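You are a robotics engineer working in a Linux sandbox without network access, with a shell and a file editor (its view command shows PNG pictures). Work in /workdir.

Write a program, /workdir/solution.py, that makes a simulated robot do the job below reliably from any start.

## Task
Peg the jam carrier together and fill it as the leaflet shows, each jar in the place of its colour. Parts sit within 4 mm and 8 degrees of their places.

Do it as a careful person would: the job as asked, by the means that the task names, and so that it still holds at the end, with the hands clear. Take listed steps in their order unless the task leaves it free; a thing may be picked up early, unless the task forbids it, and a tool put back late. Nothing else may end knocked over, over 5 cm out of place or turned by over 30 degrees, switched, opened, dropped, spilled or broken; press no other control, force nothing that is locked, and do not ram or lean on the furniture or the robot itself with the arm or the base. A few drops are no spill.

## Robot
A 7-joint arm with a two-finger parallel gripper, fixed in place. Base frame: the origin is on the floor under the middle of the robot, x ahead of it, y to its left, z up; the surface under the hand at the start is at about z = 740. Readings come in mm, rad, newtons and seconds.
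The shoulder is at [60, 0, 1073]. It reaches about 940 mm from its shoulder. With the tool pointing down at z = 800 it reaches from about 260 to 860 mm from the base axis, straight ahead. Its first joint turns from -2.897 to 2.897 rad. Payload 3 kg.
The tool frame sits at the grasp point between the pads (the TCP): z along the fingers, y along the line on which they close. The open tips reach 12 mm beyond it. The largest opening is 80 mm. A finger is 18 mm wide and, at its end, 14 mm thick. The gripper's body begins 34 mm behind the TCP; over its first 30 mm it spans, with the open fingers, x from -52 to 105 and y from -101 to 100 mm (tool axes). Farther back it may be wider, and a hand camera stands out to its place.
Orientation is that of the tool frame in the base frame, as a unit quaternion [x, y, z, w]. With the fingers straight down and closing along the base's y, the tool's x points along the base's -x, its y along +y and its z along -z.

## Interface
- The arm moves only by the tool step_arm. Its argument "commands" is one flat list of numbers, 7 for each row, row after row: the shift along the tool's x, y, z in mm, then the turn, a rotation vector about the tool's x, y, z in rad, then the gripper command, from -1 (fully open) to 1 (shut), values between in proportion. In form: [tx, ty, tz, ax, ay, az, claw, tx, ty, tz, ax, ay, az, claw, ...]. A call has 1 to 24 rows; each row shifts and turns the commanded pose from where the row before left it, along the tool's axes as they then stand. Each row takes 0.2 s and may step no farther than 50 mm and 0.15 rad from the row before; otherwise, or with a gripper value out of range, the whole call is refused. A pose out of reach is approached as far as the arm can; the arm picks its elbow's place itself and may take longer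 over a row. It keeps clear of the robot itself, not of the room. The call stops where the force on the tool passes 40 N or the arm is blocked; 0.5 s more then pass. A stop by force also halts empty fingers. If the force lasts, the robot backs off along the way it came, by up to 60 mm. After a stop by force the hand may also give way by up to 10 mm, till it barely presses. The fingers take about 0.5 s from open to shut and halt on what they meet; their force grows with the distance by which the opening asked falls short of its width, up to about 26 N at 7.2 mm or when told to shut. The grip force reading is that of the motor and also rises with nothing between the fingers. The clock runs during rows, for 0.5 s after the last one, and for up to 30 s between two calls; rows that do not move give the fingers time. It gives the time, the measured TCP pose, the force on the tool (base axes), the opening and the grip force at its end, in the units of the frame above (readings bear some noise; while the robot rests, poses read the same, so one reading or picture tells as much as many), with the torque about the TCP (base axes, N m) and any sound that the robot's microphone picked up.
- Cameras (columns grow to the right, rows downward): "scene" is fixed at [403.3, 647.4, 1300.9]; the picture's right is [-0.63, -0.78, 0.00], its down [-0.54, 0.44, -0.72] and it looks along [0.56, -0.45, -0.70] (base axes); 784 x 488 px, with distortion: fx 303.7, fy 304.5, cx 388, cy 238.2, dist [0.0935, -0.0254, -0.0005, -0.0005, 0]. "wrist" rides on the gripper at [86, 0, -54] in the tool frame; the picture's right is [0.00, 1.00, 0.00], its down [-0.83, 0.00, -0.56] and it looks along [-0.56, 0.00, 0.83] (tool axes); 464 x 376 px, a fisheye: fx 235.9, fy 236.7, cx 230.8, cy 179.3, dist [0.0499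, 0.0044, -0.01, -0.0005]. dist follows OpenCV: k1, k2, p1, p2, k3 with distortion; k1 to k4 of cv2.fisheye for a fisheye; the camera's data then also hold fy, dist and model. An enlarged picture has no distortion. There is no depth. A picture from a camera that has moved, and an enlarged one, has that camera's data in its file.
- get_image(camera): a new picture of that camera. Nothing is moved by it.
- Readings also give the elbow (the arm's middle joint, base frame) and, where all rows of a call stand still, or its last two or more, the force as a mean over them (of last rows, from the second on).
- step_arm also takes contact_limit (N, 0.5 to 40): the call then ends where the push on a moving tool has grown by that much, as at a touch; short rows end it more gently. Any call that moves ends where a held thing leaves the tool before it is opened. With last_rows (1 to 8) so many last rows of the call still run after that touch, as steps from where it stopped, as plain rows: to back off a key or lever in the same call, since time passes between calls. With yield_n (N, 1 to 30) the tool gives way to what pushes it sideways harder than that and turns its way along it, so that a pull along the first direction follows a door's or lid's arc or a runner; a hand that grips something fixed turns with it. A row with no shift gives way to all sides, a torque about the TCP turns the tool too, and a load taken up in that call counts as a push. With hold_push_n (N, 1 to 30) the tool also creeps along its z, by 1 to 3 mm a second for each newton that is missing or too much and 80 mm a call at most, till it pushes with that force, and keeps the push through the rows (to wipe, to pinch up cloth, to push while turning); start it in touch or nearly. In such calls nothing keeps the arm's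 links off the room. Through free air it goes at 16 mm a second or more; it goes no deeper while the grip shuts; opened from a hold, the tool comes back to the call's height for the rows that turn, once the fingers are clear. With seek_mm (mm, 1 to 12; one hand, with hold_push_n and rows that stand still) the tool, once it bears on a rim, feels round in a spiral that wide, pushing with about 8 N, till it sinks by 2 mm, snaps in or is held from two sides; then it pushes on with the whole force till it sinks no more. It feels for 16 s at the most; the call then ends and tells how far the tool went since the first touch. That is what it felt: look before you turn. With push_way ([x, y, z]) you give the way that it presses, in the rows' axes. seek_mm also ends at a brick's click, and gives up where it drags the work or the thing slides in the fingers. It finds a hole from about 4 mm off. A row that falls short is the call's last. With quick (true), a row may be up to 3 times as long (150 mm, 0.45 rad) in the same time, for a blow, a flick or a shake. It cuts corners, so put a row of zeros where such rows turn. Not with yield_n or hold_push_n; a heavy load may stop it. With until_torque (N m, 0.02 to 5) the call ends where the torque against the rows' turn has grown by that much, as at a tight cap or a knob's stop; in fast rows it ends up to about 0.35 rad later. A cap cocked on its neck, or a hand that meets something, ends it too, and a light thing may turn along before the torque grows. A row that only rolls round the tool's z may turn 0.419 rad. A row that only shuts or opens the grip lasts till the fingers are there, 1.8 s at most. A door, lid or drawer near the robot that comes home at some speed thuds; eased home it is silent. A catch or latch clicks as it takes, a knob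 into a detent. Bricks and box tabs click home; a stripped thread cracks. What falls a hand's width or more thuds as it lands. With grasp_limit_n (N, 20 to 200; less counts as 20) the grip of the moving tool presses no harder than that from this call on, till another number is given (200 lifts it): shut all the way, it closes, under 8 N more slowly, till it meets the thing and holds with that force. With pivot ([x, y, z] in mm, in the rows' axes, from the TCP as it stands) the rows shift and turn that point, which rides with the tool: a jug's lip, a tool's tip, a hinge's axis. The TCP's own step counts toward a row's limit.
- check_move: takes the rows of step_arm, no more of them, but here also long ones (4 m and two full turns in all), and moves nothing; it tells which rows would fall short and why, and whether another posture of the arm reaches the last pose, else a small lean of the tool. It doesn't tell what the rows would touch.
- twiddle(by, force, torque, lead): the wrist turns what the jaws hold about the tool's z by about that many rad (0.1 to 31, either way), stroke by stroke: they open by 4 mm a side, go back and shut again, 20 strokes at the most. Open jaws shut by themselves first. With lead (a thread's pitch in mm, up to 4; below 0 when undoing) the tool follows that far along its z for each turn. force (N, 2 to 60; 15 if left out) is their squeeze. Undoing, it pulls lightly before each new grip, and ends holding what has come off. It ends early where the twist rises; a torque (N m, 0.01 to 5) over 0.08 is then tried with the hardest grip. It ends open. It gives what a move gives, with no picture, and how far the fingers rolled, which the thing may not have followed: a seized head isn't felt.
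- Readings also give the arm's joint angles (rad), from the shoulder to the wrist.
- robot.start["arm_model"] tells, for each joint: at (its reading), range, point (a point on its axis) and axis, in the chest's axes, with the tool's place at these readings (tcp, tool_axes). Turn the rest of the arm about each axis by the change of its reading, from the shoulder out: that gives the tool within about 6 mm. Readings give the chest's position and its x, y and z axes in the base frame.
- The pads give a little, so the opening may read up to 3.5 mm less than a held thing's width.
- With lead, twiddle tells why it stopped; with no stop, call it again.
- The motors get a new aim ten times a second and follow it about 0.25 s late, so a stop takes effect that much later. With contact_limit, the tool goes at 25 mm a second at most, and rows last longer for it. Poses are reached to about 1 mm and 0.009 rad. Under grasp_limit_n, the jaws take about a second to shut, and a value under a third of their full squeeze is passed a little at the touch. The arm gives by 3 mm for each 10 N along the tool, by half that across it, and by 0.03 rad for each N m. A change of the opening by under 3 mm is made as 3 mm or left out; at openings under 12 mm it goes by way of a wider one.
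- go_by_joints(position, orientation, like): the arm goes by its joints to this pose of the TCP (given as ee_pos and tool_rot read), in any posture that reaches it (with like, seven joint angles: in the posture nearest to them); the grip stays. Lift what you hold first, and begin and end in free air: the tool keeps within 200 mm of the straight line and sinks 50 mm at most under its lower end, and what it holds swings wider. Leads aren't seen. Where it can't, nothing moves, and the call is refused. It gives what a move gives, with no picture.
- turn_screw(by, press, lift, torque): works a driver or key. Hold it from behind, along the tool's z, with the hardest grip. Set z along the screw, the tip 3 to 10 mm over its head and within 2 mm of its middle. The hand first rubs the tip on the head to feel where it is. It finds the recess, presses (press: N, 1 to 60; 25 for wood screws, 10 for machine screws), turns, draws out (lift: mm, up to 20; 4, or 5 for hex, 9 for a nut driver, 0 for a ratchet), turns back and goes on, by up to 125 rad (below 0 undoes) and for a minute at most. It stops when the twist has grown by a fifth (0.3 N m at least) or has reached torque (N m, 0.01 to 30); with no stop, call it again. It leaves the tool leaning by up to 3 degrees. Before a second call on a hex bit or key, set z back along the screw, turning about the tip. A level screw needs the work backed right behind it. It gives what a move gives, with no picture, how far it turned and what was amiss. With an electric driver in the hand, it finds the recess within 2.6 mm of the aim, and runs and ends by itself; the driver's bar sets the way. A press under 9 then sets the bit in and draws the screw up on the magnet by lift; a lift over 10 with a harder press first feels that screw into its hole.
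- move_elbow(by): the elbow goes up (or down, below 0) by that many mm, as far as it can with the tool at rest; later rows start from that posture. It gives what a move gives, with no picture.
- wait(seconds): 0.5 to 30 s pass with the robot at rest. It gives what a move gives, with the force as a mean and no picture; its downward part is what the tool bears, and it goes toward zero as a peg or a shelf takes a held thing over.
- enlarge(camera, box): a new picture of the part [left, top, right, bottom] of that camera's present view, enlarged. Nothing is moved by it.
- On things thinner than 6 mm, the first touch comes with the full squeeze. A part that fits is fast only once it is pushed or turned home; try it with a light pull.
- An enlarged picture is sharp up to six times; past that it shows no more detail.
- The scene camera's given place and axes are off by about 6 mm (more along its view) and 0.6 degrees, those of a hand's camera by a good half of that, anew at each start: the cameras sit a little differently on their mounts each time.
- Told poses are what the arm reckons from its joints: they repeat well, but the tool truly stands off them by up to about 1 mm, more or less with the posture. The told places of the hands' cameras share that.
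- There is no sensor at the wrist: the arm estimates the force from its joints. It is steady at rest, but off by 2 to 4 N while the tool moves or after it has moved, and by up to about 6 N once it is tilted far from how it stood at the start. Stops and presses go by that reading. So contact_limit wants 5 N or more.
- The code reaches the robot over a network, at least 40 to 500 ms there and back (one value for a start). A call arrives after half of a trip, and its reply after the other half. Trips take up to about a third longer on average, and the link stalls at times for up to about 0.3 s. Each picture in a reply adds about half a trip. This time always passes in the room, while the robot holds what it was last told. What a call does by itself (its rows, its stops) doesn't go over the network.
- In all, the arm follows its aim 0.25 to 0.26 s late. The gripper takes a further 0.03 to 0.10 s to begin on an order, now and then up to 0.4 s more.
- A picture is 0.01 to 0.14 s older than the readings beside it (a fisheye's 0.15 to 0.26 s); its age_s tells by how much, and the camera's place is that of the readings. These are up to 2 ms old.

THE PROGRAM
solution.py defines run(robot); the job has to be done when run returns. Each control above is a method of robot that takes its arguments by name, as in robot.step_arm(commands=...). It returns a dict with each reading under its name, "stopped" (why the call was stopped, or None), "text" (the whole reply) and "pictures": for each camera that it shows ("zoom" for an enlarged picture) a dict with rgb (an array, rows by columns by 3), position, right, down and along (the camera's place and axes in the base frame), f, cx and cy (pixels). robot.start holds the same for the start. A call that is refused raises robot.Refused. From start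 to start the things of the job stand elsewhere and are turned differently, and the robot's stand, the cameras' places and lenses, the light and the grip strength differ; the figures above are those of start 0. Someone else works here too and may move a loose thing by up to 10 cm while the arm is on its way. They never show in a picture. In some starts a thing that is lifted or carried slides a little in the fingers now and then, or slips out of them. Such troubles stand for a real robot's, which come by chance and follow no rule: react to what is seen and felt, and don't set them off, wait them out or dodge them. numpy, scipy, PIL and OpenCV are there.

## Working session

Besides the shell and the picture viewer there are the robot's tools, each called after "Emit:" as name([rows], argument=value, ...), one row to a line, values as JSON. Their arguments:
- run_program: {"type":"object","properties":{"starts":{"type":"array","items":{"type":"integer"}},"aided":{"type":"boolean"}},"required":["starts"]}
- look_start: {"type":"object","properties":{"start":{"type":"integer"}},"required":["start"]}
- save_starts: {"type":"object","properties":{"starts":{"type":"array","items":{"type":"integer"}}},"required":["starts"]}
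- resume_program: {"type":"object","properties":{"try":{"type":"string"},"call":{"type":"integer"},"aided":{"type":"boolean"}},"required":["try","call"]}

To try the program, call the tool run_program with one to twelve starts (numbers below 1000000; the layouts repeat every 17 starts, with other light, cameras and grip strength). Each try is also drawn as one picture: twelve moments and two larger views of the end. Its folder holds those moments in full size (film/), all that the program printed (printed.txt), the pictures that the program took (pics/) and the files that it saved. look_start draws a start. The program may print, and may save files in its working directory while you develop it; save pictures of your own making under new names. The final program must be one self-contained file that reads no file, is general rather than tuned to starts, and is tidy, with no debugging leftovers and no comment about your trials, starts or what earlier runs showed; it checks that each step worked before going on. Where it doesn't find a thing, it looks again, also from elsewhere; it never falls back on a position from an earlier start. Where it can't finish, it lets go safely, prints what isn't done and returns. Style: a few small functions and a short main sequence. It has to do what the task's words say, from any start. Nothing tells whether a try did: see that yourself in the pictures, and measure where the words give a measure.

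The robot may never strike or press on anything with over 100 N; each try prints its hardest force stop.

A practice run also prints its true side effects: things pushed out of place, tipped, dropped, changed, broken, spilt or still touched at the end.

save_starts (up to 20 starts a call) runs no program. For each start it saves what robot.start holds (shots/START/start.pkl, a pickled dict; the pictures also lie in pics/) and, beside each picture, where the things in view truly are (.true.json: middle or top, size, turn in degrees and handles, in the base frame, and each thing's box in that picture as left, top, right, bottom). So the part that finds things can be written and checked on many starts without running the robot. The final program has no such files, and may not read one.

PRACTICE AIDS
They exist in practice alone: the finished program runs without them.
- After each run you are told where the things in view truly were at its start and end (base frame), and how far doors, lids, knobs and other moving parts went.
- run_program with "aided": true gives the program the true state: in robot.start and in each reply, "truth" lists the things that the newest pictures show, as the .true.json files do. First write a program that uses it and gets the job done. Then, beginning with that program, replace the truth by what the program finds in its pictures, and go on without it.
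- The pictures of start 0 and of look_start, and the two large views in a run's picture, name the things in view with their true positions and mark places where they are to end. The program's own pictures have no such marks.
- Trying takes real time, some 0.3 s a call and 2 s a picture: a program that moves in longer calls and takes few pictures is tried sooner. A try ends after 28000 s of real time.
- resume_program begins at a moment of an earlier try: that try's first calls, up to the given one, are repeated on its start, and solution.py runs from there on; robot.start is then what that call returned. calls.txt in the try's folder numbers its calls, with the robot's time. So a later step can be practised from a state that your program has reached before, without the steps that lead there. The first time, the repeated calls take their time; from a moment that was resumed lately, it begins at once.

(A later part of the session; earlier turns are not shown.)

```bash
cd /workdir/dev; cat p6_plan.py; cat hooks.py drop.py
```

```text
# ---------------------------------------------------------------- choosing grips and places

HOVER = 60.0
MARGINS = {TROUGHS: 0.5, PEGS: 5, JARS: 5, HANDLES: 5}
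Option = namedtuple("Option", "cost place in_way")
Plan = namedtuple("Plan", "cost start grip end in_way")


def lifting(place):
    return [shift(z=height) @ place for height in (HOVER, 25, 0)]


def entering(kind, seat):
    """The poses of a part on its route to a seat, and those that the hand takes as it leaves."""
    path = [blend(a, b, share) for a, b in zip(kind.route, kind.route[1:])
            for share in np.linspace(0, 1, int(norm((a - b)[:3, 3]) / 28) + 1, endpoint=False)]
    return [seat @ way for way in path] + lifting(seat)


def rate(cell, grips, paths, things, movable=()):
    """For each grip, the best of the paths: its cost, where it ends and the things in the hand's way."""
    paths, options = np.array(paths), []
    fixed = np.array([thing not in movable for thing in things] + [True])
    margins = np.array([MARGINS.get(thing.kind, 1.5) for thing in things] + [0.8])
    tools = np.array([paths @ grip.pose for grip in grips])
    joints, strains = cell.arm.kinematics.solve(tools.reshape(-1, 4, 4))
    joints, strains = joints.reshape(tools.shape[:3] + (7,)), strains.reshape(tools.shape[:3]).max(2)
    for grip, ways, postures, strain in zip(grips, tools, joints, strains):
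        best = Option(np.inf, None, [])
        for k in np.argsort(strain):
            if strain[k] < best.cost:
                spare = cell.room(ways[k], postures[k], grip.width + GAPE, things, 20.0).min(0) - margins
                in_way = [thing for thing, room in zip(things, spare) if room <= 0]
                cost = strain[k] + 1.5 * (1 - np.clip(spare[:-1], 0, 15).min(initial=15) / 15) ** 2 + 3 * len(in_way)
                if (spare[fixed] > 0).all() and cost < best.cost:
                    best = Option(cost, paths[k, -1], in_way)
        options.append(best)
    return options


def rate_lifting(cell, kind, grips, place, things, movable=()):
    """Rates grips by which a thing of a kind is taken from a pose or put there."""
    return rate(cell, grips, [lifting(place @ spin) for spin in kind.turns], things, movable)


def rate_taking(cell, thing, movable):
    return rate_lifting(cell, thing.kind, thing.kind.grips, thing.pose, cell.others(thing), movable)


def cheapest(grips, takes, puts):
    """The best plan to take a part and to put it somewhere in one and the same grip."""
    return min((Plan(grip.cost + take.cost + put.cost, take.place, grip, put.place, take.in_way + put.in_way)
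                for grip, take, put in zip(grips, takes, puts)), key=lambda plan: plan.cost)


def makeshift_grips(thing):
    """Pinches of a thing as it lies: from above or leaning, across any part of it that is narrow enough."""
    grips, axes, skin = [], thing.pose[:3, :3].T, thing.shape.skin
    for across in [unit(np.cross(Z, axes[2])), axes[2]] if thing.kind is JARS else axes:
        if abs(across[2]) > 0.7 or norm(across) < 0.5:
            continue
        along = unit(np.cross(across, Z))
        frame = inv(thing.pose) @ pose(thing.middle, np.column_stack([along, across, np.cross(along, across)]))
        low, high = (bound(apply(inv(frame), skin), axis=0) for bound in (np.min, np.max))
        floor, length = max(low[2] + 1.5, high[2] - 38), high[0] - low[0]
        for x, lean, flip in product(np.linspace(low[0], high[0], int(np.clip(length / 24, 2, 5)) * 2 + 1),
                                     (0, 20, -20, 38, -38, 55, -55), FLIPS):
            tool = frame @ low_pinch(x, floor, lean, flip)
            points = apply(inv(tool), skin)
            between = points[(abs(points[:, 0]) < 9) & (abs(points[:, 2]) < 11), 1]
            ends = [(abs(between - end) < 1.5).sum() for end in np.sort(between)[[0, -1]]] if len(between) else [0]
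            if min(ends) > 2 and np.ptp(between) < 67:
                grips.append(Grip(tool @ shift(y=(between.min() + between.max()) / 2), np.ptp(between),
                                  2 + abs(lean) / 20 + 4 * abs(x) / length + 6 / min(ends)))
    return grips


def free_spots(cell, thing, rest):
    """Poses on a few spots of open table, away from its edge and from the carrier's site, and easy to reach."""
    kind, shoulder = thing.kind, cell.arm.kinematics.shoulder[:2]
    yaws = np.arange(0, 2 * np.pi / (len(kind.turns) if rest[2, 2] > 0.5 else 1), np.pi / 8 if kind is HANDLES else np.pi / 4)
    places = np.array([on_table(*spot, bearing(spot - shoulder) + yaw) @ rest for yaw in yaws
                       for spot in (cell.site.pose[:3, 3] + slides(700, 35))[:, :2]
                       if 320 < norm(spot - shoulder) < 740])
    places = places[cell.overhang(kind.shape.corners, places) < 0]
    room = gaps(kind.shape, places, cell.others(thing) + [Thing(TROUGHS, cell.site.pose, ELBOW_ROOM)], 70.0)
    room = np.minimum(room[:, :-1].min(1), room[:, -1] + 25 * (room[:, -1] > 5))
    spots = (places @ inv(rest))[:, :2, 3]
    merit = (room + np.minimum(110, -cell.overhang(kind.shape.corners, places)) / 2.5
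             - abs(norm(spots - shoulder, axis=1) - 500) / 8 - norm(spots - thing.middle[:2], axis=1) / 20)
    for spot in cell.shunned:
        merit -= np.maximum(0, 180 - norm(spots - spot[:2], axis=1)) / 3
    chosen, taken = [], []
    for k in np.argsort(-merit):
        nearest = min((norm(spots[k] - spot) for spot in taken), default=np.inf)
        if room[k] > 14 and (nearest < 1 or nearest > 100 and len(taken) < 5):
            taken += [spots[k]] if nearest > 1 else []
            chosen.append((places[k], (merit.max() - merit[k]) / 30))
    return chosen


def plan_aside(cell, thing, grips, takes, onward=None, rests=None):
    """The first move of the best chain that takes a thing from free spot to free spot, gripping it anew each time.

    The chain ends in a usual grip; onward tells what each of these costs for what is to follow. None if there is none.
    """
    kind, things, table, firsts = thing.kind, cell.others(thing) + [cell.site], [], []
    usable = [k for k in np.argsort([grip.cost + take.cost for grip, take in zip(grips, takes)]) if takes[k].cost < np.inf]
    grips, takes = [grips[k] for k in usable[:16]], [takes[k] for k in usable[:16]]
    for rest in (rests or kind.rests) if grips else ():
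        for place, drawback in free_spots(cell, thing, rest):
            options = rate_lifting(cell, kind, [*grips, *kind.grips], place, things)
            firsts.append(cheapest(grips, takes, options))
            table.append([drawback + grip.cost + option.cost for grip, option in zip(kind.grips, options[len(grips):])])
        to_go = np.zeros(len(kind.grips)) if onward is None else np.array([put.cost for put in onward])
        for _ in range(3 if table else 0):
            from_spot = (table + to_go).min(1) + 10
            to_go = np.minimum(to_go, (table + from_spot[:, None]).min(0))
        if table and (totals := from_spot + [plan.cost for plan in firsts]).min() < np.inf:
            return firsts[totals.argmin()]
    return None


def choose_site(cell):
    """Where to build: at the trough, or as near as gives the arm reach and room at both ends."""
    start, shoulder = cell.carrier.pose, cell.arm.kinematics.shoulder[:2]
    places = np.array([start] + [on_table(*spot, bearing(spot - shoulder) + rad(yaw - 90)) for yaw in (-14, -7, 0, 7, 14)
                                 for spot in (start[:3, 3] + slides(220, 20))[:, :2]])
    spots = places[:, :2, 3] - shoulder
    askew = abs(wrap(bearing(places[:, :2, 0].T) + np.pi / 2 - bearing(spots.T)))
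    off = abs(norm(spots, axis=1) - 520)
    costs = 2.0 * (np.arange(len(places)) > 0) + norm((places - start)[:, :2, 3], axis=1) / 200 + askew + off / 150
    good = (askew < rad(24)) & (off < 125) & (cell.overhang(FOOTING.corners, places) < 0)
    places, costs, things = places[good], costs[good], cell.others(cell.carrier)
    loose = np.array([thing.kind in LOOSE for thing in things])
    footing, elbow = (gaps(shape, places, things, 10.0) for shape in (FOOTING, ELBOW_ROOM))
    costs += (footing[:, loose] < 6).sum(1) + 0.4 * (elbow[:, loose] < 4).sum(1)
    costs[np.minimum(footing[:, ~loose] - 4, elbow[:, ~loose]).min(1) <= 0] = np.inf
    if costs.min(initial=np.inf) == np.inf:
        raise Trouble("there is no room to build the carrier")
    return Thing(TROUGHS, places[costs.argmin()], FINISHED)


def obstructs(cell, thing):
    """Whether a loose thing stands on the site, or so near it that it could not be taken later."""
    if gaps(FOOTING, cell.site.pose[None], [thing])[0, 0] < 6:
        return True
    return norm(thing.middle - cell.site.middle) < 330 and \
        min(take.cost for take in rate_lifting(cell, thing.kind, thing.kind.grips, thing.pose, [cell.site])) == np.inf

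# ---- DEV ONLY: logging
G=globals(); T0=time.time(); CELL=[None]; NC=[0]; KINDS={k.name:k for k in (TROUGHS,BOARDS,JARS,HANDLES,RACKS,BLOCKS,LEAFLETS,SHORTS,LONGS,PEGS)}
LAST={}
import builtins
def log(*a): builtins.print(*a,file=open('log.txt','a'))
def print(*a,**k): log('!!',*a); builtins.print(LAST.get('n'),*a,flush=True)
def f1(a): return '['+' '.join('%.1f'%x for x in a)+']'
def hook(name,before=None,after=None):
    f=G[name]
    def g(*a,**k):
        s=before(*a,**k) if before else None
        r=f(*a,**k)
        if after: after(s,r,*a,**k)
        return r
    G[name]=g
def _fit(s,r,shape,place,views,*a,**k): LAST['v']=views[0]; LAST['fit']=r[1]
hook('fit',None,_fit)
def _refit(s,r,*a,**k): LAST['s']=r[1]; LAST['p']=r[0]
hook('refit',None,_refit)
def _confirm(s,r,cell,thing,views,*a):
    if len(views)==1: log('  look',thing.kind.name,thing.colour,f1(rel(s,LAST['p'])),'%.2f'%LAST['s'],'#%d'%draw(views[0],[(thing.shape,LAST['p'])],'look'))
hook('confirm',lambda c,t,*a:t.pose,_confirm)
hook('pick',lambda c,t,p:log('PICK',t.kind.name,t.colour,'grip',[*(g is p.grip for g in t.kind.grips),True].index(True),'cost %.1f'%p.cost,'at',f1(t.middle[:2]),'call',NC[0]))
def _grasped(s,r,cell,t,g): log('  hover %.2f'%LAST['fit'],f1(rel(s,t.pose)[[0,1,5]]),'#%d'%draw(LAST['v'],[(t.shape,t.pose)],'hover'),'\n  width %.1f'%cell.arm.width)
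hook('grasp',lambda c,t,g:t.pose,_grasped)
hook('review',lambda c:log('REVIEW'))
hook('put_down',lambda c,p:log(' PUT at',f1(p[:2,3])))
def _wh2(cell,v,free=None):
    dump(cell,v); r=_WH(cell,v,free)
    LAST['hand']='hand %s %.2f'%(f1(rel(cell.grip,cell.pinch.pose)),LAST['s'])
    if sys._getframe(1).f_code.co_name!='watch': log('  ',LAST['hand'],'#%d'%draw(v,[(cell.held.shape,LAST['p'])],'hand'))
    return r
def dump(cell,v,**extra):
    pickle.dump(dict(**extra,view={k:x for k,x in v.__dict__.items() if k not in('tones','hand')},width=cell.arm.width,grip=cell.grip,pinch=cell.pinch and cell.pinch.pose,
        things=[(t.kind.name,t.pose,t.colour,t.lost) for t in cell.things],held=cell.things.index(cell.held) if cell.held else None,seated=list(LAST.get('seated',[])),truth=LAST.get('truth')),open('v%03d.pkl'%_n[0],'wb'))
_WH=watch_hand; watch_hand=_wh2
_W=watch
def watch(cell,*a):
    old=cell.carrier.pose; LAST['hand']=''
    try: v=_W(cell,*a)
    except Trouble: log('  carrier %.2f'%LAST['s'],'#%d'%draw(LAST['v'],[(cell.carrier.shape,old)],'bad')); raise
    h=cell.held; r=cell.arm.reading
    log('  ',LAST['hand'],'car',f1(rel(old,cell.carrier.pose)[[0,1,5]]),'%.2f'%LAST['s'],'at',f1(rel(cell.carrier.pose@LAST['seat'],h.pose)) if h else '','F',f1(r['wrist_force']),'#%d'%draw(v,[(cell.carrier.shape,cell.carrier.pose)]+([(h.shape,h.pose)] if h else []),'watch'))
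    if LAST.get('truth'): log('      ',truth_line(cell))
    return v
hook('insert',lambda c,seat,*a:LAST.update(seat=seat))
hook('back_out',lambda c:log('  BACK',len(c.trail)))
def _rs(s,r,kind,home,views,bl):
    if len(views)==1: log('  seated',f1(rel(home,r[0])[:3]),'%.2f'%r[1],'#%d'%draw(views[0],[(kind.shape,r[0])],'seated'))
    else: LAST.setdefault('insp',[]).append('%s(%.2f)'%(f1(rel(home,r[0])[:3]),r[1])); LAST['V']=views
hook('refit_seated',None,_rs)
def _lp(s,r,c,t,ch):
    v=ch.views[0]; n=draw(v,[(t.shape,p) for p in r[:3]],'likely')
    if v.changes is not None:
        cv2.imwrite('chg_%03d.jpg'%n,np.hstack([v.rgb[...,::-1],np.uint8(np.dstack([v.changes*255]*3))]))
        pickle.dump(dict(new=v.rgb,old=[o.rgb for o in c.before.views]),open('chg_%03d.pkl'%n,'wb'))
    log('  likely','chg' if v.changes is not None else len(ch.views),*[f1(apply(p,t.shape.middle)-TABLE*Z)+'u%.1f'%p[2,2] for p in r[:4]],'#%d'%n)
hook('likely_places',None,_lp)
def _settle(s,r,shape,g,views,bl): LAST['ex']=max(LAST.get('ex') or (r,views),(r,views),key=lambda e:e[0][1])
hook('settle',None,_settle)
def _ex(s,r,c,t,places):
    if LAST.get('ex'): (p,sc),views=LAST['ex']; log('  examine %.2f'%sc,f1(apply(p,t.shape.middle)),'u%.2f'%p[2,2],'#%d'%draw(views[0],[(t.shape,p)],'examine'),len(views),'call',NC[0])
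hook('examine',lambda *a:LAST.update(ex=None),_ex)
hook('refind',lambda c,t:log('REFIND',t.kind.name),lambda s,r,c,t:log('  found',f1(t.middle),'u%.2f'%t.pose[2,2]))
hook('choose_site',None,lambda s,r,c:log('site',f1(rel(c.carrier.pose,r.pose))))
hook('survey',None,lambda s,r,c:log('survey',c.sweeps,[t.kind.name[:3]+t.colour[:1]+'?'*t.lost for t in c.things[7:]],'mount',f1(rel(pose(),c.arm.mount.pose))))
_F=Arm.follow
def _follow(self,*a,**k):
    r=_F(self,*a,**k)
    if r: log('  stop:',r[:90],f1(self.reading['wrist_force']),'call',NC[0])
    return r
Arm.follow=_follow
def save(cell,tag):
    a=cell.arm; cur={k:v for k,v in a.__dict__.items() if k not in('robot','kinematics','reading','lens')}; cur['mount']=a.mount.pose
    pickle.dump(dict(arm=cur,things=[(t.kind.name,t.pose,t.colour,t.lost) for t in cell.things],site=cell.site.pose if cell.site else None,
        rest={k:v for k,v in cell.__dict__.items() if k in('facing','sweeps','outline')},seated=list(LAST.get('seated',[])),call=NC[0],n=tag,
        clock=a.reading['clock'],start=LAST['start0']),open(f'state{tag}.pkl','wb'))
def find_state(start):
    import glob
    best=None
    for f in sorted(glob.glob('/workdir/runs/*/state*.pkl')):
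        d=pickle.load(open(f,'rb')); e=norm(d['arm']['aim'][:3,3]-start['ee_pos'])+abs(d.get('clock',start['clock']+.5)-start['clock'])
        if e<3 and (best is None or e<=best[0]+1e-6): best=(e,f,d)
    _,f,d=best; log('RESUME',f)
    d.setdefault('n',int(f.split('state')[-1][:-4]))
    if 'start' not in d: d['start']=pickle.load(open('/workdir/shots/%s/start.pkl'%f.split('_start')[1].split('/')[0].split('_')[0],'rb'))
    return d
def _survey(cell):
    d=LAST.get('resume')
    if not d: return _S(cell)
    a=cell.arm; a.reading=LAST['now']
    for k,v in d['arm'].items():
        if k=='mount': a.mount.pose=v
        else: setattr(a,k,v)
    for n,p,c,l in d['things']:
        t=Thing(KINDS[n],p); t.colour,t.lost=c,l; cell.things.append(t)
    cell.carrier=cell.things[0]; cell.__dict__.update(d['rest'])
    if d['site'] is not None: cell.site=Thing(TROUGHS,d['site'],FINISHED)
    LAST['seated']=list(d['seated'])
    for n,seat in d['seated']: restore(cell,KINDS[n],seat)
def restore(cell,kind,seat): cell.seated.append((kind,seat)); cell.carrier.shape=joined([(cell.carrier.shape,pose()),(kind.shape,seat)])
_S=survey; survey=_survey
_P=persist
def persist(cell,step,*a):
    n=LAST['n']=LAST.get('n',-1)+1
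    if LAST.get('resume') and n<LAST['resume']['n']: return
    if n>=LAST.get('stop',99): raise SystemExit
    save(cell,n); log('== STEP',n,a[0].name if a and isinstance(a[0],Kind) else step.__name__,'call',NC[0],'real %d'%(time.time()-T0),'clock %d'%cell.arm.reading['clock'])
    r=_P(cell,step,*a)
    if a and isinstance(a[0],Kind): LAST.setdefault('seated',[]).append((a[0].name,cell.seated[-1][1]))
    return r
def truth_line(cell):
    T=LAST.get('truth') or []; tr=[t for t in T if t['name']=='carrier trough']
    if not tr: return ''
    P=on_table(*tr[0]['centre'][:2],rad(tr[0]['yaw'])); C=cell.carrier.pose
    if P[:3,0]@C[:3,0]<0: P=P@ENDS[1]
    out='TRUE car '+f1(rel(C,P)[[0,1,5]])+' t%d'%tr[0]['tilt']; P=pose(P[:3,3],C[:3,:3])
    for t in T:
        q=apply(inv(P),t['centre'])
        if t is not tr[0] and abs(q[0])<170 and abs(q[1])<70 and ('jar' not in t['name']):
            out+=' %s%s y%d t%d'%(t['name'][:3],f1(q),(t['yaw']-np.degrees(bearing(C[:3,0]))+45)%90-45,t['tilt']) if not(t['name'].endswith('divider') or t['name']=='peg' and q[2]<60) or LAST['n']<16 else ''
    return out
hook('inspect',None,lambda s,r,c:log('INSPECT',*LAST['insp'],'#',[draw(v,[],'end') for v in LAST['V']]))
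class Counting:
    def __init__(s,r):
        s.r=r; s.start=r.start; s.Refused=r.Refused
        if r.start['clock']>0:
            d=LAST['resume']=find_state(r.start); LAST['now']=r.start; s.start=d['start']; s.start['pictures']['wrist']['rgb']=np.zeros((376,464,3),np.uint8); s.start['pictures']['scene']['rgb']=np.zeros((488,784,3),np.uint8); NC[0]=d['call']
        LAST['start0']=dict(s.start,pictures={k:dict(v,rgb=None) for k,v in s.start['pictures'].items()})
    def __getattr__(s,n):
        f=getattr(s.r,n)
        def g(**k):
            if time.time()-T0>LAST.get('cap',4800): print('TIME CAP'); raise SystemExit
            r=f(**k); NC[0]+=1
            if n=='enlarge' and k['camera']=='wrist': LAST['truth']=r.get('truth')
            return r
        return g
_RUN=run
def run(robot):
    try: _RUN(Counting(robot))
    except SystemExit: pass
    except Exception as e: traceback.print_exc(file=open('trace.txt','w')); print('EXC',repr(e)[:150],[f.name for f in traceback.extract_tb(e.__traceback__)][-7:])
    print('END real %d'%(time.time()-T0),'calls',NC[0])
# ---- DEV ONLY: deliberate drops, to test the recovery
ODDS={'peg':.9,'jar':.3,'end board':0,'short divider':0,'long divider':0,'handle':0,'trough':0}
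LAST['stop']=7; LAST['cap']=3300
def _let_fall(cell,poses,pace):
    arm=cell.arm; real=arm.robot; claw=1-(cell.pinch.width+6)/40
    class R:
        def step_arm(s,commands,**k):
            c=list(commands); n=len(c)//7
            for i in range(max(0,n-3),n): c[7*i+6]=claw
            return real.step_arm(commands=c,**k)
    arm.robot=R()
    try: arm.follow(poses,pace=pace)
    finally: arm.robot=real
    arm.jaws(0); raise Trouble('DEV DROP')
_PICK=pick
def pick(cell,thing,plan):
    r=LAST.setdefault('rng',np.random.default_rng(int(abs(cell.carrier.pose[0,3])*1000)))
    if getattr(thing,'fell',0) or r.random()>ODDS[thing.kind.name]: return _PICK(cell,thing,plan)
    thing.fell=1; arm=cell.arm
    if r.random()<.75:
        h=r.uniform(30,150); log('DROP',thing.kind.name,'lift %d'%h,'at',f1(thing.middle[:2]),'call',NC[0])
        thing.pose=plan.start; remember(cell,thing); grasp(cell,thing,plan.grip); _let_fall(cell,[shift(z=h)@arm.aim],12)
    _PICK(cell,thing,plan); LAST['fall']=(cell,r.uniform(40,120))
_SW=Arm.swing
def _swing(self,goal,joints):
    if not LAST.get('fall'): return _SW(self,goal,joints)
    cell,far=LAST.pop('fall'); T=self.kinematics.forward(np.linspace(self.joints,joints,40))[0]
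    k=min(20,int(np.argmax(np.r_[norm(T[:,:3,3]-T[0,:3,3],axis=1)>far,True])))
    log('DROP',cell.held.kind.name,'swing %d'%far,'height %d'%above_table(cell.held.shape,(self.tool@inv(cell.grip))[None])[0],'call',NC[0])
    _let_fall(cell,[T[k]],35)
Arm.swing=_swing
_P2=persist
def persist(cell,step,*a):
    try: return _P2(cell,step,*a)
    except Trouble as t:
        print('GAVE UP:',t); let_go(cell); cell.held=None; cell.trail=[]
        if cell.latest in cell.things and cell.latest is not cell.carrier: cell.latest.kind=Kind('junk',cell.latest.shape)
        KINDS['junk']=cell.latest.kind
REPEATS=2
```

```bash
cd /workdir/dev; cat p7_look.py
```

```text
# ---------------------------------------------------------------- keeping track of things

SURE, LIKELY = 0.55, 0.4
FIRM = (0.3, 0.3, 0.3, 0.003, 0.003, 0.003)
SANK = (3, 0.4, 3, 0.005, 0.005, 0.005)
SLID = (3, 0.4, 3, 0.005, 0.1, 0.005)
ASKEW = (10, 10, 10, 0.2, 0.2, 0.2)


def refit(shape, place, views, blockers, guesses, moves, step, spreads=(STANDING, STANDING), frame=None, lead=0.08):
    """Fits a shape where it is expected and where a search puts it; the search has to do clearly better."""
    stay = fit(shape, place, views, blockers, spreads[0], frame)
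    if stay[1] + lead > 0.97:
        return stay
    jump = max((fit(shape, guess, views, blockers, spreads[1], frame)
                for guess in search(shape, guesses, views, moves, step, blockers)[:2]), key=lambda found: found[1])
    return jump if jump[1] > max(stay[1] + lead, SURE) else stay


def refit_standing(shape, place, views, blockers, radius=10):
    """Fits a shape that stands near a pose; a peg on the table may face any way."""
    step = radius / 7
    angles = [0] if shape is JAR else np.arange(-5, 6) * 1.4 * step / shape.radius
    if shape is PEG and place[2, 3] < TABLE + 1:
        angles = rad(np.arange(0, 180, 12))
    return refit(shape, place, views, blockers, yawed(place, angles), slides(radius, step), step)


def confirm(cell, thing, views, radius=10):
    """Corrects a standing thing's pose from pictures; returns whether they show it."""
    place, score = refit_standing(thing.shape, thing.pose, views, cell.blockers(thing), radius)
    if score > SURE:
        thing.pose = place
    return score > SURE


def refit_seated(kind, home, views, blockers):
    """Fits a part at its seat, free to lie off it where it has play."""
    moves = np.array(list(product(*[np.arange(-(play // 1.3), play // 1.3 + 1) * 1.3 for play in kind.play])))
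    spread = (*kind.play / 2, 1e-5, 1e-5, 1e-5)
    return refit(kind.shape, home, views, blockers, [home], moves @ home[:3, :3].T, 1.3, (spread, spread), home)


def detect(cell, chart, kind, count, shape=None):
    """Up to so many poses of upright things of a kind that the chart shows and that are not yet known."""
    shape, known, tries, found = shape or kind.shape, cell.others(), [], []
    for merit, place in chart.scan(shape, pose(), known, 2 * count + 4) if count else ():
        if views := [view for view in chart.views if view.shows(apply(place, shape.corners[::3])).any()]:
            place, score = refit_standing(shape, place, views, cell.blockers())
            tries.append((merit * score, place))
    for score, place in sorted(tries, key=lambda entry: -entry[0]):
        if score > 0.36 and len(found) < count and gaps(shape, place[None], known).min(initial=0) > -4:
            found.append(place)
            known.append(Thing(kind, place, shape))
    return found


def lid_colour(cell, jar, views):
    """Names an upright jar by the hue of its lid's coloured checks; keeps its name if the lid does not show."""
    points = apply(jar.pose, slides(18, 2) + 66 * Z)
    pixels = np.concatenate([view.sample(view.rgb, view.project(points))[view.shows(points, cell.blockers(jar))]
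                             for view in views])
    if len(pixels) < 100 or jar.pose[2, 2] < 0.9:
        return jar.colour
    red, green, blue = pixels[pixels.min(1) <= np.median(pixels.min(1))].mean(0)
    hue = np.degrees(np.arctan2(np.sqrt(3) * (green - blue), 2 * red - green - blue))
    return "orange" if hue > 16.5 else "red" if hue > -20 else "purple"


def blue_bearing(cell):
    """The bearing of the blue end boards, from the scene camera's first picture, or None."""
    picture = cell.arm.robot.start["pictures"]["scene"]
    hue, saturation, value = cv2.split(cv2.cvtColor(cv2.GaussianBlur(picture["rgb"], (0, 0), 1), cv2.COLOR_RGB2HSV))
    pixels = np.argwhere((hue > 85) & (hue < 115) & (saturation > 50) & (value > 25))[:, ::-1]
    points = View(picture, cell.arm.tool, 0).at_height(pixels, 80)
    points = points[abs(norm(points[:, :2], axis=1) - 600) < 350]
    return bearing(np.median(points, 0) - cell.arm.kinematics.shoulder) if len(points) > 40 else None


def sweep(cell):
    """Takes pictures over the whole table, from other places each time."""
    arm, views = cell.arm, []
    out, slant, offset = ((385, 28, 0), (560, 14, 12), (470, 24, -8))[cell.sweeps % 3]
    ways = np.arange(-110, 111, 24) if cell.facing is None else np.degrees(cell.facing) + offset + np.arange(-48, 49, 24)
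    ways = rad(np.clip(ways, -110, 110))
    cell.sweeps += 1
    for way in ways if arm.joints[0] < ways.mean() else ways[::-1]:
        camera = on_table(*arm.kinematics.shoulder[:2], way) @ shift(out, 0, 420) @ turn(Y * -rad(slant)) @ DOWN @ QUARTER
        with suppress(Trouble):
            cell.travel(camera @ inv(arm.camera))
            views.append(arm.picture())
    return views


def chart_of(views):
    centres = np.array([view.at_height(view.centre, 0) for view in views])
    return Chart(views, (centres.min(0) + centres.max(0)) / 2, 760)


def find_trough(cell, views):
    """Finds the trough, and by it roughly how the wrist camera sits; returns whether it is there."""
    for _, place in chart_of(views).scan(TROUGH, pose(), [], 2):
        cell.arm.mount.pose = pose()
        showing = [view for view in views if view.shows(apply(place, TROUGH.corners)).mean() > 0.7]
        if showing:
            place, score = fit(TROUGH, calibrate(cell.arm.mount, TROUGH, place, showing), showing)
            toward_purple = heading(bearing(place[:3, 3] - cell.arm.kinematics.shoulder) - rad(135))
            cell.carrier = Thing(TROUGHS, place @ ENDS[int(place[:3, 0] @ toward_purple < 0)])
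            if score > SURE:
                return True
    return False


def find_fixtures(cell, views):
    """Finds the trough, the rack with its parts and the leaflet; returns whether all are there."""
    cell.things, shoulder = [], cell.arm.kinematics.shoulder
    if not find_trough(cell, views):
        return False
    cell.things = [cell.carrier]
    racks = detect(cell, chart_of(views), RACKS, 1, FULL_RACK)
    guesses = [on_table(*cell.carrier.middle[:2], bearing(cell.carrier.middle - shoulder) - np.pi / 2)
               @ shift(x, y) @ turn(Z * rad(yaw)) for x in (-200, 0, 200) for y in (120, 280) for yaw in range(-40, 41, 2)]
    leaflet = search(LEAFLET, guesses, views, slides(130, 7), 7, most=100)[0]
    leaflet, score = fit(LEAFLET, leaflet, views, reaches=(8, 6, 4, 3, 2))
    for rack in racks:
        cell.things += [Thing(RACKS, rack), *[Thing(kind, rack @ slot) for kind, slot in RACKED], Thing(LEAFLETS, leaflet)]
        cell.facing = bearing(apply(rack, (-62, 0, 0)) - shoulder) - rad(38)
    return bool(racks) and score > 0.4


def calibrate_camera(cell):
    """Looks at the trough from four sides, to learn how the wrist camera sits."""
    trough, views = cell.carrier, []
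    way = bearing(trough.middle - cell.arm.kinematics.shoulder)
    for side, distance, slant in ((0, 380, 20), (1.6, 330, 34), (-1.6, 330, 34), (0, 260, 10)):
        cell.look_at(trough.middle, distance, way + side * np.array([1, 0.7]), (slant, slant - 10, slant + 10))
        views.append(cell.arm.picture(apply(trough.pose, TROUGH.corners)))
    trough.pose = calibrate(cell.arm.mount, TROUGH, trough.pose, views)


def table_outline(cell, views):
    """The lines round what is safe to stand on: the table short of its edges, or at least what stands on it."""
    guesses = [cell.all(RACKS)[0].pose @ turn(Z * yaw) @ shift(330, 200) for yaw in rad(np.arange(-15, 16, 0.75))]
    table = search(TABLETOP, guesses, views, slides(130, 8), 8, cell.blockers(), 100)[0]
    table, score = fit(TABLETOP, table, views, cell.blockers(), reaches=(12, 8, 6, 4, 3))
    corners = [apply(thing.pose, thing.shape.corners) for thing in cell.others()]
    corners += [apply(table, TABLETOP.corners - 35 * np.sign(TABLETOP.corners))] if score > 0.4 else []
    return ConvexHull(np.concatenate(corners)[:, :2]).equations


def survey(cell):
    """Finds everything on the table; pegs that are hidden for now are marked as lost."""
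    blue, views = blue_bearing(cell), []
    cell.facing = None if blue is None else blue - rad(38)
    while not find_fixtures(cell, views := views + sweep(cell)):
        if cell.sweeps == 3:
            raise Trouble("I cannot find the trough, the rack and the leaflet")
        cell.facing = None if cell.sweeps == 2 else cell.facing
    calibrate_camera(cell)
    for thing in cell.others(cell.carrier):
        confirm(cell, thing, views)
    while True:
        chart = chart_of(views)
        for kind, count in ((BLOCKS, 1), (JARS, 6), (HANDLES, 1), (PEGS, 6)):
            cell.things += [Thing(kind, place) for place in detect(cell, chart, kind, count - len(cell.all(kind)))]
        if len(cell.all(JARS)) == 6 and cell.all(HANDLES) and (len(cell.all(PEGS)) == 6 or cell.sweeps > 1):
            break
        if cell.sweeps > 3:
            raise Trouble("I cannot find all the jars and the handle")
        views = views[-5:] + sweep(cell)
    for jar in cell.all(JARS):
        jar.colour = lid_colour(cell, jar, views)
    cell.outline = table_outline(cell, views)
    for _ in range(6 - len(cell.all(PEGS))):
        cell.things.append(Thing(PEGS, cell.all(RACKS)[0].pose))
        cell.things[-1].lost = True


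def look_around(cell, point, distance, ways, slants, show=None):
    """Pictures of a point from several bearings, as far as the arm gets there."""
    views = []
    for way in ways:
        with suppress(Trouble):
            cell.look_at(point, distance, way + np.array([0, 0.4, -0.4]), slants)
            views.append(cell.arm.picture(show))
    return views


def settle(shape, guess, views, blockers):
    """The best fit, with its score, of a thing that lies about as guessed: level or askew."""
    place, score = refit_standing(shape, guess, views, blockers, 20)
    askew, better = fit(shape, place, views, blockers, ASKEW, pose(apply(place, shape.middle)), (8, 6, 4, 3, 2, 1))
    return (askew, better - 0.08) if better - 0.08 > score and above_table(shape, askew[None])[0] > -2 else (place, score)


def supports(cell):
    return cell.all(RACKS) + cell.all(BLOCKS)


def may_lie(cell, thing, place):
    """Whether a thing can be at a pose: over the table and in nothing else, though it may be in its rack."""
    solid = [other for other in cell.others(thing) if thing.kind in LOOSE or other.kind is not RACKS]
    return gaps(thing.shape, place[None], solid).min() > -2.5 and cell.overhang([thing.shape.middle], place[None]) < 45


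def likely_places(cell, thing, chart):
    """Where a chart may show a lost thing, the likeliest first: upright or lying, on the table or on something."""
    shape, tall, under = thing.shape, cell.others(thing, *supports(cell)), supports(cell)
    guesses, found = [(0.6, thing.pose)], []
    for rest, level in product(thing.kind.rests, (0,) if thing is cell.carrier else (0, 16, 25)):
        known = cell.others(thing) if thing.kind in LOOSE and not level else tall
        if chart.views[0].changes is not None:
            known, under = [], cell.others(thing)
        guesses += [(merit, place) for merit, place in chart.scan(shape, shift(z=level) @ rest, known, 4)
                    if not level or abs(gaps(shape, place[None], under).min()) < 5]
    blockers = [(other.shape, other.pose) for other in tall]
    for merit, guess in guesses:
        if views := [view for view in chart.views if view.shows(apply(guess, shape.corners), blockers).mean() > 0.4]:
            place, score = settle(shape, guess, views, blockers)
            if score > 0.25 and may_lie(cell, thing, place):
                found.append((merit * score, place))
    return [place for _, place in sorted(found, key=lambda entry: -entry[0])]


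def examine(cell, thing, places):
    """Looks closely at where a lost thing may lie, perhaps end for end or rolled over; returns whether it does."""
    shape, middle = thing.shape, apply(places[0], thing.shape.middle)
    ways = bearing(middle - cell.arm.kinematics.shoulder) + np.array([0, 1.1, -1.1])
    views = look_around(cell, middle, 240 + 0.7 * shape.radius, ways, (30, 18, 42),
                        middle + (shape.radius + 25) * np.vstack([np.eye(3), -np.eye(3)]))
    guesses = []
    for place in places:
        centre = pose(apply(place, shape.middle))
        guesses += [centre @ end @ inv(centre) @ place @ roll for end in ENDS for roll in spins(4)[:1 + (shape is PEG)]]
    fits = [settle(shape, guess, views, cell.blockers(thing)) for guess in guesses if views]
    for place, score in sorted(fits, key=lambda entry: -entry[1]):
        if score > (LIKELY if thing is cell.carrier else SURE) and may_lie(cell, thing, place):
            thing.pose, thing.lost = place, False
            break
    return not thing.lost


def remember(cell, thing):
    """Keeps pictures of the table round a thing that is about to be taken, to tell where it went if it slips."""
    arm = cell.arm
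    points = np.concatenate([spot + slides(220, 110) for spot in (thing.middle, cell.carrier.middle)])
    cell.before = SimpleNamespace(thing=thing, tool=arm.aim, joints=arm.joints, opening=arm.opening, points=points,
                                  views=[arm.picture(), arm.overview(points)])


def charts(cell, thing):
    """Charts in which to search for a lost thing: of what has changed, of its surroundings, of the whole table."""
    arm, before, spot = cell.arm, cell.before, np.append(thing.middle[:2], TABLE)
    if before and before.thing is thing:
        with suppress(Trouble):
            arm.jaws(before.opening)
            cell.travel(before.tool)
            arm.swing(before.tool, before.joints)
            for view, earlier, radius in zip([arm.picture(), arm.overview(before.points)], before.views, (300, 520)):
                view.compare(earlier)
                yield Chart([view], spot, radius)
    ways = bearing(spot - arm.kinematics.shoulder) + np.array([0, 1.3, -1.3])
    if views := look_around(cell, spot, 300 + thing.shape.radius / 2, ways, (25, 15, 38)):
        yield Chart(views, spot, 260)
    if views := sweep(cell):
        yield chart_of(views)


def refind(cell, thing):
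    """Searches for a lost thing and returns it."""
    tried = []
    for chart in charts(cell, thing):
        places = likely_places(cell, thing, chart)
        for _ in range(2):
            places = [place for place in places if all(
                apart(thing.shape, place @ spin, other) > 10 for other in tried for spin in thing.kind.turns)]
            near = [place for place in places if norm(apply(place - places[0], thing.shape.middle)) < 35][:4]
            tried += near
            if near and examine(cell, thing, near):
                return thing
    raise Trouble(f"I cannot find the {thing.kind.name}")


def locate(cell, thing):
    """Takes a close look at a thing, searches for it if it is not where it was, and returns it."""
    searched = thing.lost and refind(cell, thing)
    slants = (45, 35, 25) if thing.kind is PEGS else (30, 18, 42)
    cell.look_at(thing.middle, 250 + 0.6 * thing.shape.radius, slants=slants, subject=thing)
    views = [cell.arm.picture(apply(thing.pose, thing.shape.corners), 22)]
    if not searched and not confirm(cell, thing, views):
        thing.lost = True
        return locate(cell, thing)
    if thing.kind is JARS and thing.colour != (colour := lid_colour(cell, thing, views)):
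        thing.colour = colour
        raise Trouble(f"that jar turns out to be {colour}")
    return thing


def watch_hand(cell, view, path=None):
    """Corrects the grip for how the held part sits, and returns how well it shows.

    In free air, with a path ahead, it more readily takes the part to have slid, and makes sure that the hand
    can still follow that path. At the carrier, too little of a peg shows to tell a slide.
    """
    part, tool = cell.held, view.tool
    if not cell.holds():
        raise Trouble(f"the {part.kind.name} has slipped out of the fingers")
    place, step = tool @ inv(cell.grip), 2.5 / norm(part.shape.corners - cell.grip[:3, 3], axis=1).max()
    plumb = part.kind is JARS and place[2, 2] > 0.95
    guesses = [tool @ turn(Y * angle) @ inv(cell.grip) for angle in ([0] if plumb else np.arange(-0.35, 0.35, step))]
    lead = {PEGS: (0.2, 1), JARS: (0.17, 0.25)}.get(part.kind, (0.07, 0.19))[path is None]
    place, score = refit(part.shape, place, [view], cell.blockers(part), guesses,
                         slides(28, 1.3, tool[:3, 0], tool[:3, 2]), 1.3, (FIRM, SANK if plumb else SLID), tool, lead)
    if score > SURE:
        part.pose, cell.grip = place, inv(place) @ tool
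    slide = inv(cell.pinch.pose) @ cell.grip
    if path and (norm(slide[:3, 3]) > 4.5 or norm(rotvec(slide)) > 0.1):
        cell.pinch = cell.pinch._replace(pose=cell.grip)
        if rate(cell, [cell.pinch], [path], cell.others(part))[0].cost == np.inf:
            raise Trouble(f"the {part.kind.name} has slid in the fingers")
    return score


def watch(cell, path=None):
    """Measures the held part and the carrier in one picture, and returns that picture."""
    carrier, arm = cell.carrier, cell.arm
    points = [apply(carrier.pose, carrier.shape.corners), [arm.tool[:3, 3]]]
    if cell.held:
        points.append(apply(arm.tool @ inv(cell.grip), cell.held.shape.corners))
    view = arm.picture(np.concatenate(points), 20)
    if cell.held and watch_hand(cell, view, path) < LIKELY and path:
        raise Trouble(f"I cannot see how the {cell.held.kind.name} sits in the fingers")
    place, score = refit_standing(carrier.shape, carrier.pose, [view], cell.blockers(carrier))
    if score < 0.7:
        place, score = refit_standing(carrier.shape, place, [view], cell.blockers(carrier), 30)
    if score < LIKELY:
        carrier.lost = True
        raise Trouble("the carrier is not where it was")
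    carrier.pose = place
    return view
```

```bash
cd /workdir/dev; cat p8_main.py; cat dg.sh env.sh build.sh
```

```text
# ---------------------------------------------------------------- taking and putting down

def withdraw(cell):
    """Opens the fingers and takes them straight up."""
    arm = cell.arm
    if cell.held:
        cell.held.pose, cell.held = arm.tool @ inv(cell.grip), None
    cell.trail = []
    arm.jaws(cell.pinch.width + GAPE)
    arm.go(shift(z=20) @ arm.aim, pace=6)
    arm.go(shift(z=HOVER - 20) @ arm.aim)


def grasp(cell, thing, grip):
    """Hovers over a thing, makes sure that it is still there, and grips it."""
    arm, cell.pinch, cell.latest = cell.arm, grip, thing
    arm.jaws(grip.width + GAPE)
    cell.travel(shift(z=HOVER) @ thing.pose @ grip.pose)
    view = arm.picture(apply(thing.pose, thing.shape.corners), 20)
    place, score = fit(thing.shape, thing.pose, [view], cell.blockers(thing))
    if score < 0.5:
        raise Trouble(f"the {thing.kind.name} is not where it was")
    thing.pose = cell.origin = place
    arm.follow([shift(z=25) @ place @ grip.pose, place @ grip.pose], pace=10, contact_limit=8)
    arrived = norm((place @ grip.pose - arm.tool)[:3, 3]) < 3.5
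    if not arrived or not 2 < arm.jaws(0) < grip.width + 8:
        withdraw(cell)
        raise Trouble(f"the fingers missed the {thing.kind.name}")
    cell.held, cell.grip = thing, grip.pose


def pick(cell, thing, plan):
    thing.pose = plan.start
    remember(cell, thing)
    grasp(cell, thing, plan.grip)
    cell.arm.go(shift(z=20) @ cell.arm.aim, pace=6)
    cell.arm.go(shift(z=HOVER - 20) @ cell.arm.aim, pace=15)


def put_down(cell, place):
    """Stands the held thing on the table; a spot where that fails is shunned next time."""
    arm, thing = cell.arm, cell.held
    cell.shunned.append(place[:3, 3])
    cell.travel(shift(z=HOVER + 20) @ place @ cell.grip)
    watch_hand(cell, arm.picture(), lifting(place))
    arm.follow([shift(z=height) @ place @ cell.grip for height in (HOVER, 5)], pace=10, contact_limit=8)
    if not cell.holds() or arm.tool[2, 3] > (place @ cell.grip)[2, 3] + 30:
        raise Trouble(f"the {thing.kind.name} did not come down")
    arm.follow([shift(z=-0.4) @ place @ cell.grip], pace=2, contact_limit=6)
    withdraw(cell)
    cell.shunned.pop()
    thing.pose = shift(z=-above_table(thing.shape, place[None])[0]) @ place


def topple(cell, handle):
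    """Strokes a handle that lies on its edge over onto its face, with the shut fingers."""
    arm, face = cell.arm, on_table(*handle.middle[:2], bearing(handle.pose[:3, 0]))
    face = min((face @ end for end in ENDS), key=lambda end: norm(rotvec(inv(arm.aim) @ end @ DOWN)))
    arm.jaws(0)
    arm.lower(face @ shift(0, -26, 60) @ DOWN)
    arm.go(face @ shift(0, -26, 25) @ DOWN, face @ shift(0, -20, 25) @ DOWN, face @ shift(0, -2, 33) @ DOWN,
           face @ shift(0, -2, 40) @ DOWN, pace=4, contact_limit=10)
    arm.go(shift(z=HOVER) @ arm.aim)
    handle.pose = face @ shift(y=17)


def movable(cell, waiting=()):
    return [thing for thing in cell.things if thing.kind in LOOSE and thing not in waiting]


def lay_down(cell):
    """Puts the held thing on a free spot: in one of its rests or, failing that, as it hangs from the hand."""
    thing, hanging = cell.held, DOWN @ inv(cell.pinch.pose)
    hanging = shift(z=max(14, -apply(hanging, thing.shape.corners)[:, 2].min())) @ hanging
    plan = plan_aside(cell, thing, [cell.pinch], [Option(0, None, [])], rests=[*thing.kind.rests, hanging])
    if not plan:
        raise Trouble(f"there is no room to put the {thing.kind.name} down")
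    put_down(cell, plan.end)


def set_aside(cell, thing, waiting=(), onward=None):
    """Puts a thing on a free spot, or first does so with a thing that is in the way of that."""
    cell.shunned += [other.middle for other in (thing, *waiting) if waiting]
    loose = movable(cell, waiting)
    plan = plan_aside(cell, thing, thing.kind.grips, rate_taking(cell, thing, loose), onward)
    if not plan and (grips := makeshift_grips(thing)):
        plan = plan_aside(cell, thing, grips, rate(cell, grips, [lifting(thing.pose)], cell.others(thing), loose), onward)
    if not plan:
        raise Trouble(f"I find no way to take the {thing.kind.name}")
    if plan.in_way:
        return set_aside(cell, locate(cell, plan.in_way[0]), (*waiting, thing))
    pick(cell, thing, plan)
    put_down(cell, plan.end)
    if thing.kind is HANDLES and thing.pose[2, 2] < 0.5:
        topple(cell, thing)


def fetch(cell, thing, paths):
    """Picks a thing up in a grip that suits one of the paths, and returns where that path ends."""
    kind = thing.kind
    for _ in range(8):
        locate(cell, thing)
        puts = rate(cell, kind.grips, paths, cell.others(thing), movable(cell))
        plan = cheapest(kind.grips, rate_taking(cell, thing, movable(cell)), puts)
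        if min(put.cost for put in puts) == np.inf:
            raise Trouble(f"the hand cannot get to the place of the {kind.name}")
        if plan.cost == np.inf:
            set_aside(cell, thing, onward=puts)
        elif plan.in_way:
            set_aside(cell, locate(cell, plan.in_way[0]), (thing,))
        else:
            pick(cell, thing, plan)
            return plan.end
    raise Trouble(f"I cannot get at the {kind.name}")


# ---------------------------------------------------------------- fitting parts in

def advance(cell, target):
    """Brings the held part to a pose in the carrier's frame, correcting by sight; returns whether it got there."""
    arm, part = cell.arm, cell.held
    for limit in (10, 16, 24):
        before = cell.carrier.pose
        stopped = arm.follow([before @ target @ cell.grip @ inv(arm.tool) @ arm.aim], pace=5, contact_limit=limit)
        watch(cell)
        miss = apart(part.shape, part.pose, cell.carrier.pose @ target)
        shoved = norm((cell.carrier.pose - before)[:3, 3]) > 3.5
        if miss < 1.2 + part.shape.radius / 250 or (stopped or shoved) and miss > 6:
            break
    return miss < 2.2 + part.shape.radius / 100


def enter(cell, last, target):
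    """One stage of the way in; where the part meets a rim, it feels round for the opening."""
    cell.trail.append(last)
    if advance(cell, target):
        return True
    for probe in cell.held.kind.probes:
        ways = [cell.carrier.pose @ way @ cell.grip for way in (last, last @ probe)]
        cell.arm.follow(ways, pace=5, contact_limit=20)
        if advance(cell, target @ probe):
            cell.grip = probe @ cell.grip
            return True
    return False


def back_out(cell):
    """Takes the held part back out of the carrier, the way it came; lets go of one that is stuck."""
    while cell.trail:
        if not advance(cell, cell.trail.pop()) and not cell.trail:
            if gaps(cell.held.shape, cell.held.pose[None], [cell.carrier])[0, 0] < 2:
                withdraw(cell)
                raise Trouble(f"the {cell.latest.kind.name} is stuck")


def insert(cell, seat):
    """Takes the held part along its route into a seat; where it sticks, backs out and aims afresh."""
    kind = cell.held.kind
    route = [seat @ way for way in kind.route]
    cell.travel(cell.carrier.pose @ route[0] @ cell.grip)
    for _ in range(2):
        watch(cell, entering(kind, cell.carrier.pose @ seat))
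        cell.arm.lower(cell.carrier.pose @ route[0] @ cell.grip)
        if all(enter(cell, *stage) for stage in zip(route, route[1:])):
            return
        back_out(cell)
    raise Trouble(f"the {kind.name} did not go in")


def off_seat(cell, part, seat):
    return norm(part.middle - apply(cell.carrier.pose @ seat, part.shape.middle))


def release(cell, seat):
    """Lets go of a part and checks that it stays in its seat; if it has shifted, grips it again and eases it home."""
    part = cell.held
    for _ in range(3):
        withdraw(cell)
        view = watch(cell)
        part.pose, score = refit_seated(part.kind, cell.carrier.pose @ seat, [view], cell.blockers(part))
        if score < SURE:
            part.pose = cell.carrier.pose @ seat
            locate(cell, part)
        if off_seat(cell, part, seat) < 2.8:
            return
        if score < SURE:
            break
        grasp(cell, part, cell.pinch)
        advance(cell, seat)
    raise Trouble(f"the {part.kind.name} does not stay in its place")


# ---------------------------------------------------------------- the job

ATTEMPTS, REPEATS = 12, 4


def make_room(cell):
    """Clears a site on which the arm can work at both ends of the trough, and puts the trough there."""
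    cell.site = cell.site or choose_site(cell)
    while in_way := [thing for thing in movable(cell) if not thing.lost and obstructs(cell, thing)]:
        set_aside(cell, locate(cell, max(in_way, key=lambda thing: thing.shape.bounds[1, 2])))
    if apart(TROUGH, cell.carrier.pose, cell.site.pose) > 5:
        put_down(cell, fetch(cell, cell.carrier, [lifting(cell.site.pose)]))
        cell.site.pose = locate(cell, cell.carrier).pose


def install(cell, kind, colour, seats):
    """One step of the leaflet: fetches a part of a kind, the one last handled or else the handiest, and seats it."""
    carrier, seat = cell.carrier, seats[0]

    def effort(thing):
        takes = rate_taking(cell, thing, movable(cell))
        return 99 * thing.lost + min(20, *(take.cost for take in takes)) + off_seat(cell, thing, seat) / 100

    if carrier.lost:
        locate(cell, carrier)
    if not (parts := [thing for thing in cell.all(kind) if thing.colour == colour]):
        for jar in cell.all(kind):
            locate(cell, jar)
        raise Trouble(f"I find no other {colour} jar")
    part = cell.latest if cell.latest in parts else min(parts, key=effort)
    cell.site.pose = start = carrier.pose
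    if off_seat(cell, part, seat) > 15 or off_seat(cell, locate(cell, part), seat) > 3:
        seat = inv(start) @ fetch(cell, part, [entering(kind, start @ seat) for seat in seats])
        insert(cell, seat)
        release(cell, seat)
    cell.things.remove(part)
    cell.seated.append((kind, seat))
    carrier.shape = joined([(carrier.shape, pose()), (kind.shape, seat)])


def recover(cell):
    """After a mishap: puts down what the hand holds, or finds what has slipped out of it."""
    arm, thing = cell.arm, cell.held
    if thing and arm.jaws(0) <= 2:
        fall = (arm.tool @ inv(cell.grip) - cell.origin)[:2, 3]
        thing.pose, thing.lost, cell.held, cell.trail = shift(*fall) @ cell.origin, True, None, []
        arm.follow([shift(z=HOVER) @ arm.aim], pace=5, contact_limit=15)
        refind(cell, thing)
    elif thing:
        back_out(cell)
        lay_down(cell)


def review(cell):
    """Looks again at the carrier and at the loose things near the hand, in case one is not where it was."""
    near = [thing for thing in movable(cell) if norm((thing.middle - cell.arm.tool[:3, 3])[:2]) < 300]
    for thing in [cell.carrier] + [thing for thing in near if not thing.lost]:
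        with suppress(Trouble):
            locate(cell, thing)


def persist(cell, step, *arguments):
    """Does a step, and tries it again after a mishap, unless the same one keeps coming."""
    cell.shunned, troubles = [], []
    while True:
        try:
            recover(cell)
            if len(troubles) % 3 == 2:
                review(cell)
            return step(cell, *arguments)
        except Trouble as trouble:
            troubles.append(str(trouble))
            if len(troubles) == ATTEMPTS or troubles.count(str(trouble)) == REPEATS:
                raise
            print(f"{trouble}; trying again")


def inspect(cell):
    """A last look from both ends and from the front; returns the names of parts that are not in their seats."""
    carrier = cell.carrier
    views = look_around(cell, carrier.middle, 380, bearing(carrier.pose[:3, 0]) + rad([180, 0, 90]), (30, 20, 10),
                        apply(carrier.pose, carrier.shape.corners))
    if not views:
        raise Trouble("I cannot see the finished carrier")
    confirm(cell, carrier, views)
    parts, amiss = [(kind.shape, carrier.pose @ seat) for kind, seat in cell.seated], []
    for k, (kind, seat) in enumerate(cell.seated):
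        place, score = refit_seated(kind, carrier.pose @ seat, views, [(TROUGH, carrier.pose)] + parts[:k] + parts[k + 1:])
        if score < LIKELY or off_seat(cell, Thing(kind, place), seat) > 4:
            amiss.append(kind.name)
    return amiss


def let_go(cell):
    """Puts a held thing down, on a free spot or else on what is under it, and lifts the hand clear."""
    arm = cell.arm
    with suppress(Trouble):
        if cell.holds():
            recover(cell)
    if cell.holds():
        height = above_table(cell.held.shape, (arm.aim @ inv(cell.grip))[None])[0]
        arm.follow([shift(z=-height) @ arm.aim], pace=5, contact_limit=6)
        arm.jaws(cell.pinch.width + GAPE)
    arm.follow([shift(z=max(0, TABLE + 300 - arm.aim[2, 3])) @ arm.aim], contact_limit=15)


def run(robot):
    cell = Cell(robot)
    try:
        survey(cell)
        persist(cell, make_room)
        for step in STEPS:
            persist(cell, install, *step)
        amiss = inspect(cell)
        print("Not seen in its place: " + ", ".join(amiss) if amiss else "The carrier is pegged together and filled.")
    except Trouble as trouble:
        left = [f"{colour} {kind.name}".strip() for kind, colour, _ in STEPS[len(cell.seated):]]
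        print(f"{trouble}. Not done: {', '.join(left) or 'the last check'}.")
    let_go(cell)
#!/bin/sh
# digest: dg.sh RUN START [width]
grep -E "^(!!|DROP|PUSH|REVIEW|== STEP|  found| PUT|PICK)" /workdir/runs/$1_start$2/log.txt | sed -e 's/; trying again//' -e 's/ cost [0-9.]*//' -e 's/\.[0-9]\([] ]\)/\1/g' -e 's/the arm stopped: stopped in row [0-9]*: //' -e 's/; the commanded pose is now the measured one//' | uniq | awk '/^== STEP/{printf "\n%s %s: ",$3,$4;next}{printf "%s | ",$0}' | cut -c1-${3:-700} | grep -E "${4:-.}"
cd /workdir/dev; export OMP_NUM_THREADS=1 OPENBLAS_NUM_THREADS=1 PYTHONPATH=$PYTHONPATH:/workdir/dev
cd /workdir/dev; cat p[1-8]_*.py > clean.py; cat clean.py dbg.py > core.py; cat core.py hooks.py $1 > ../solution.py
```

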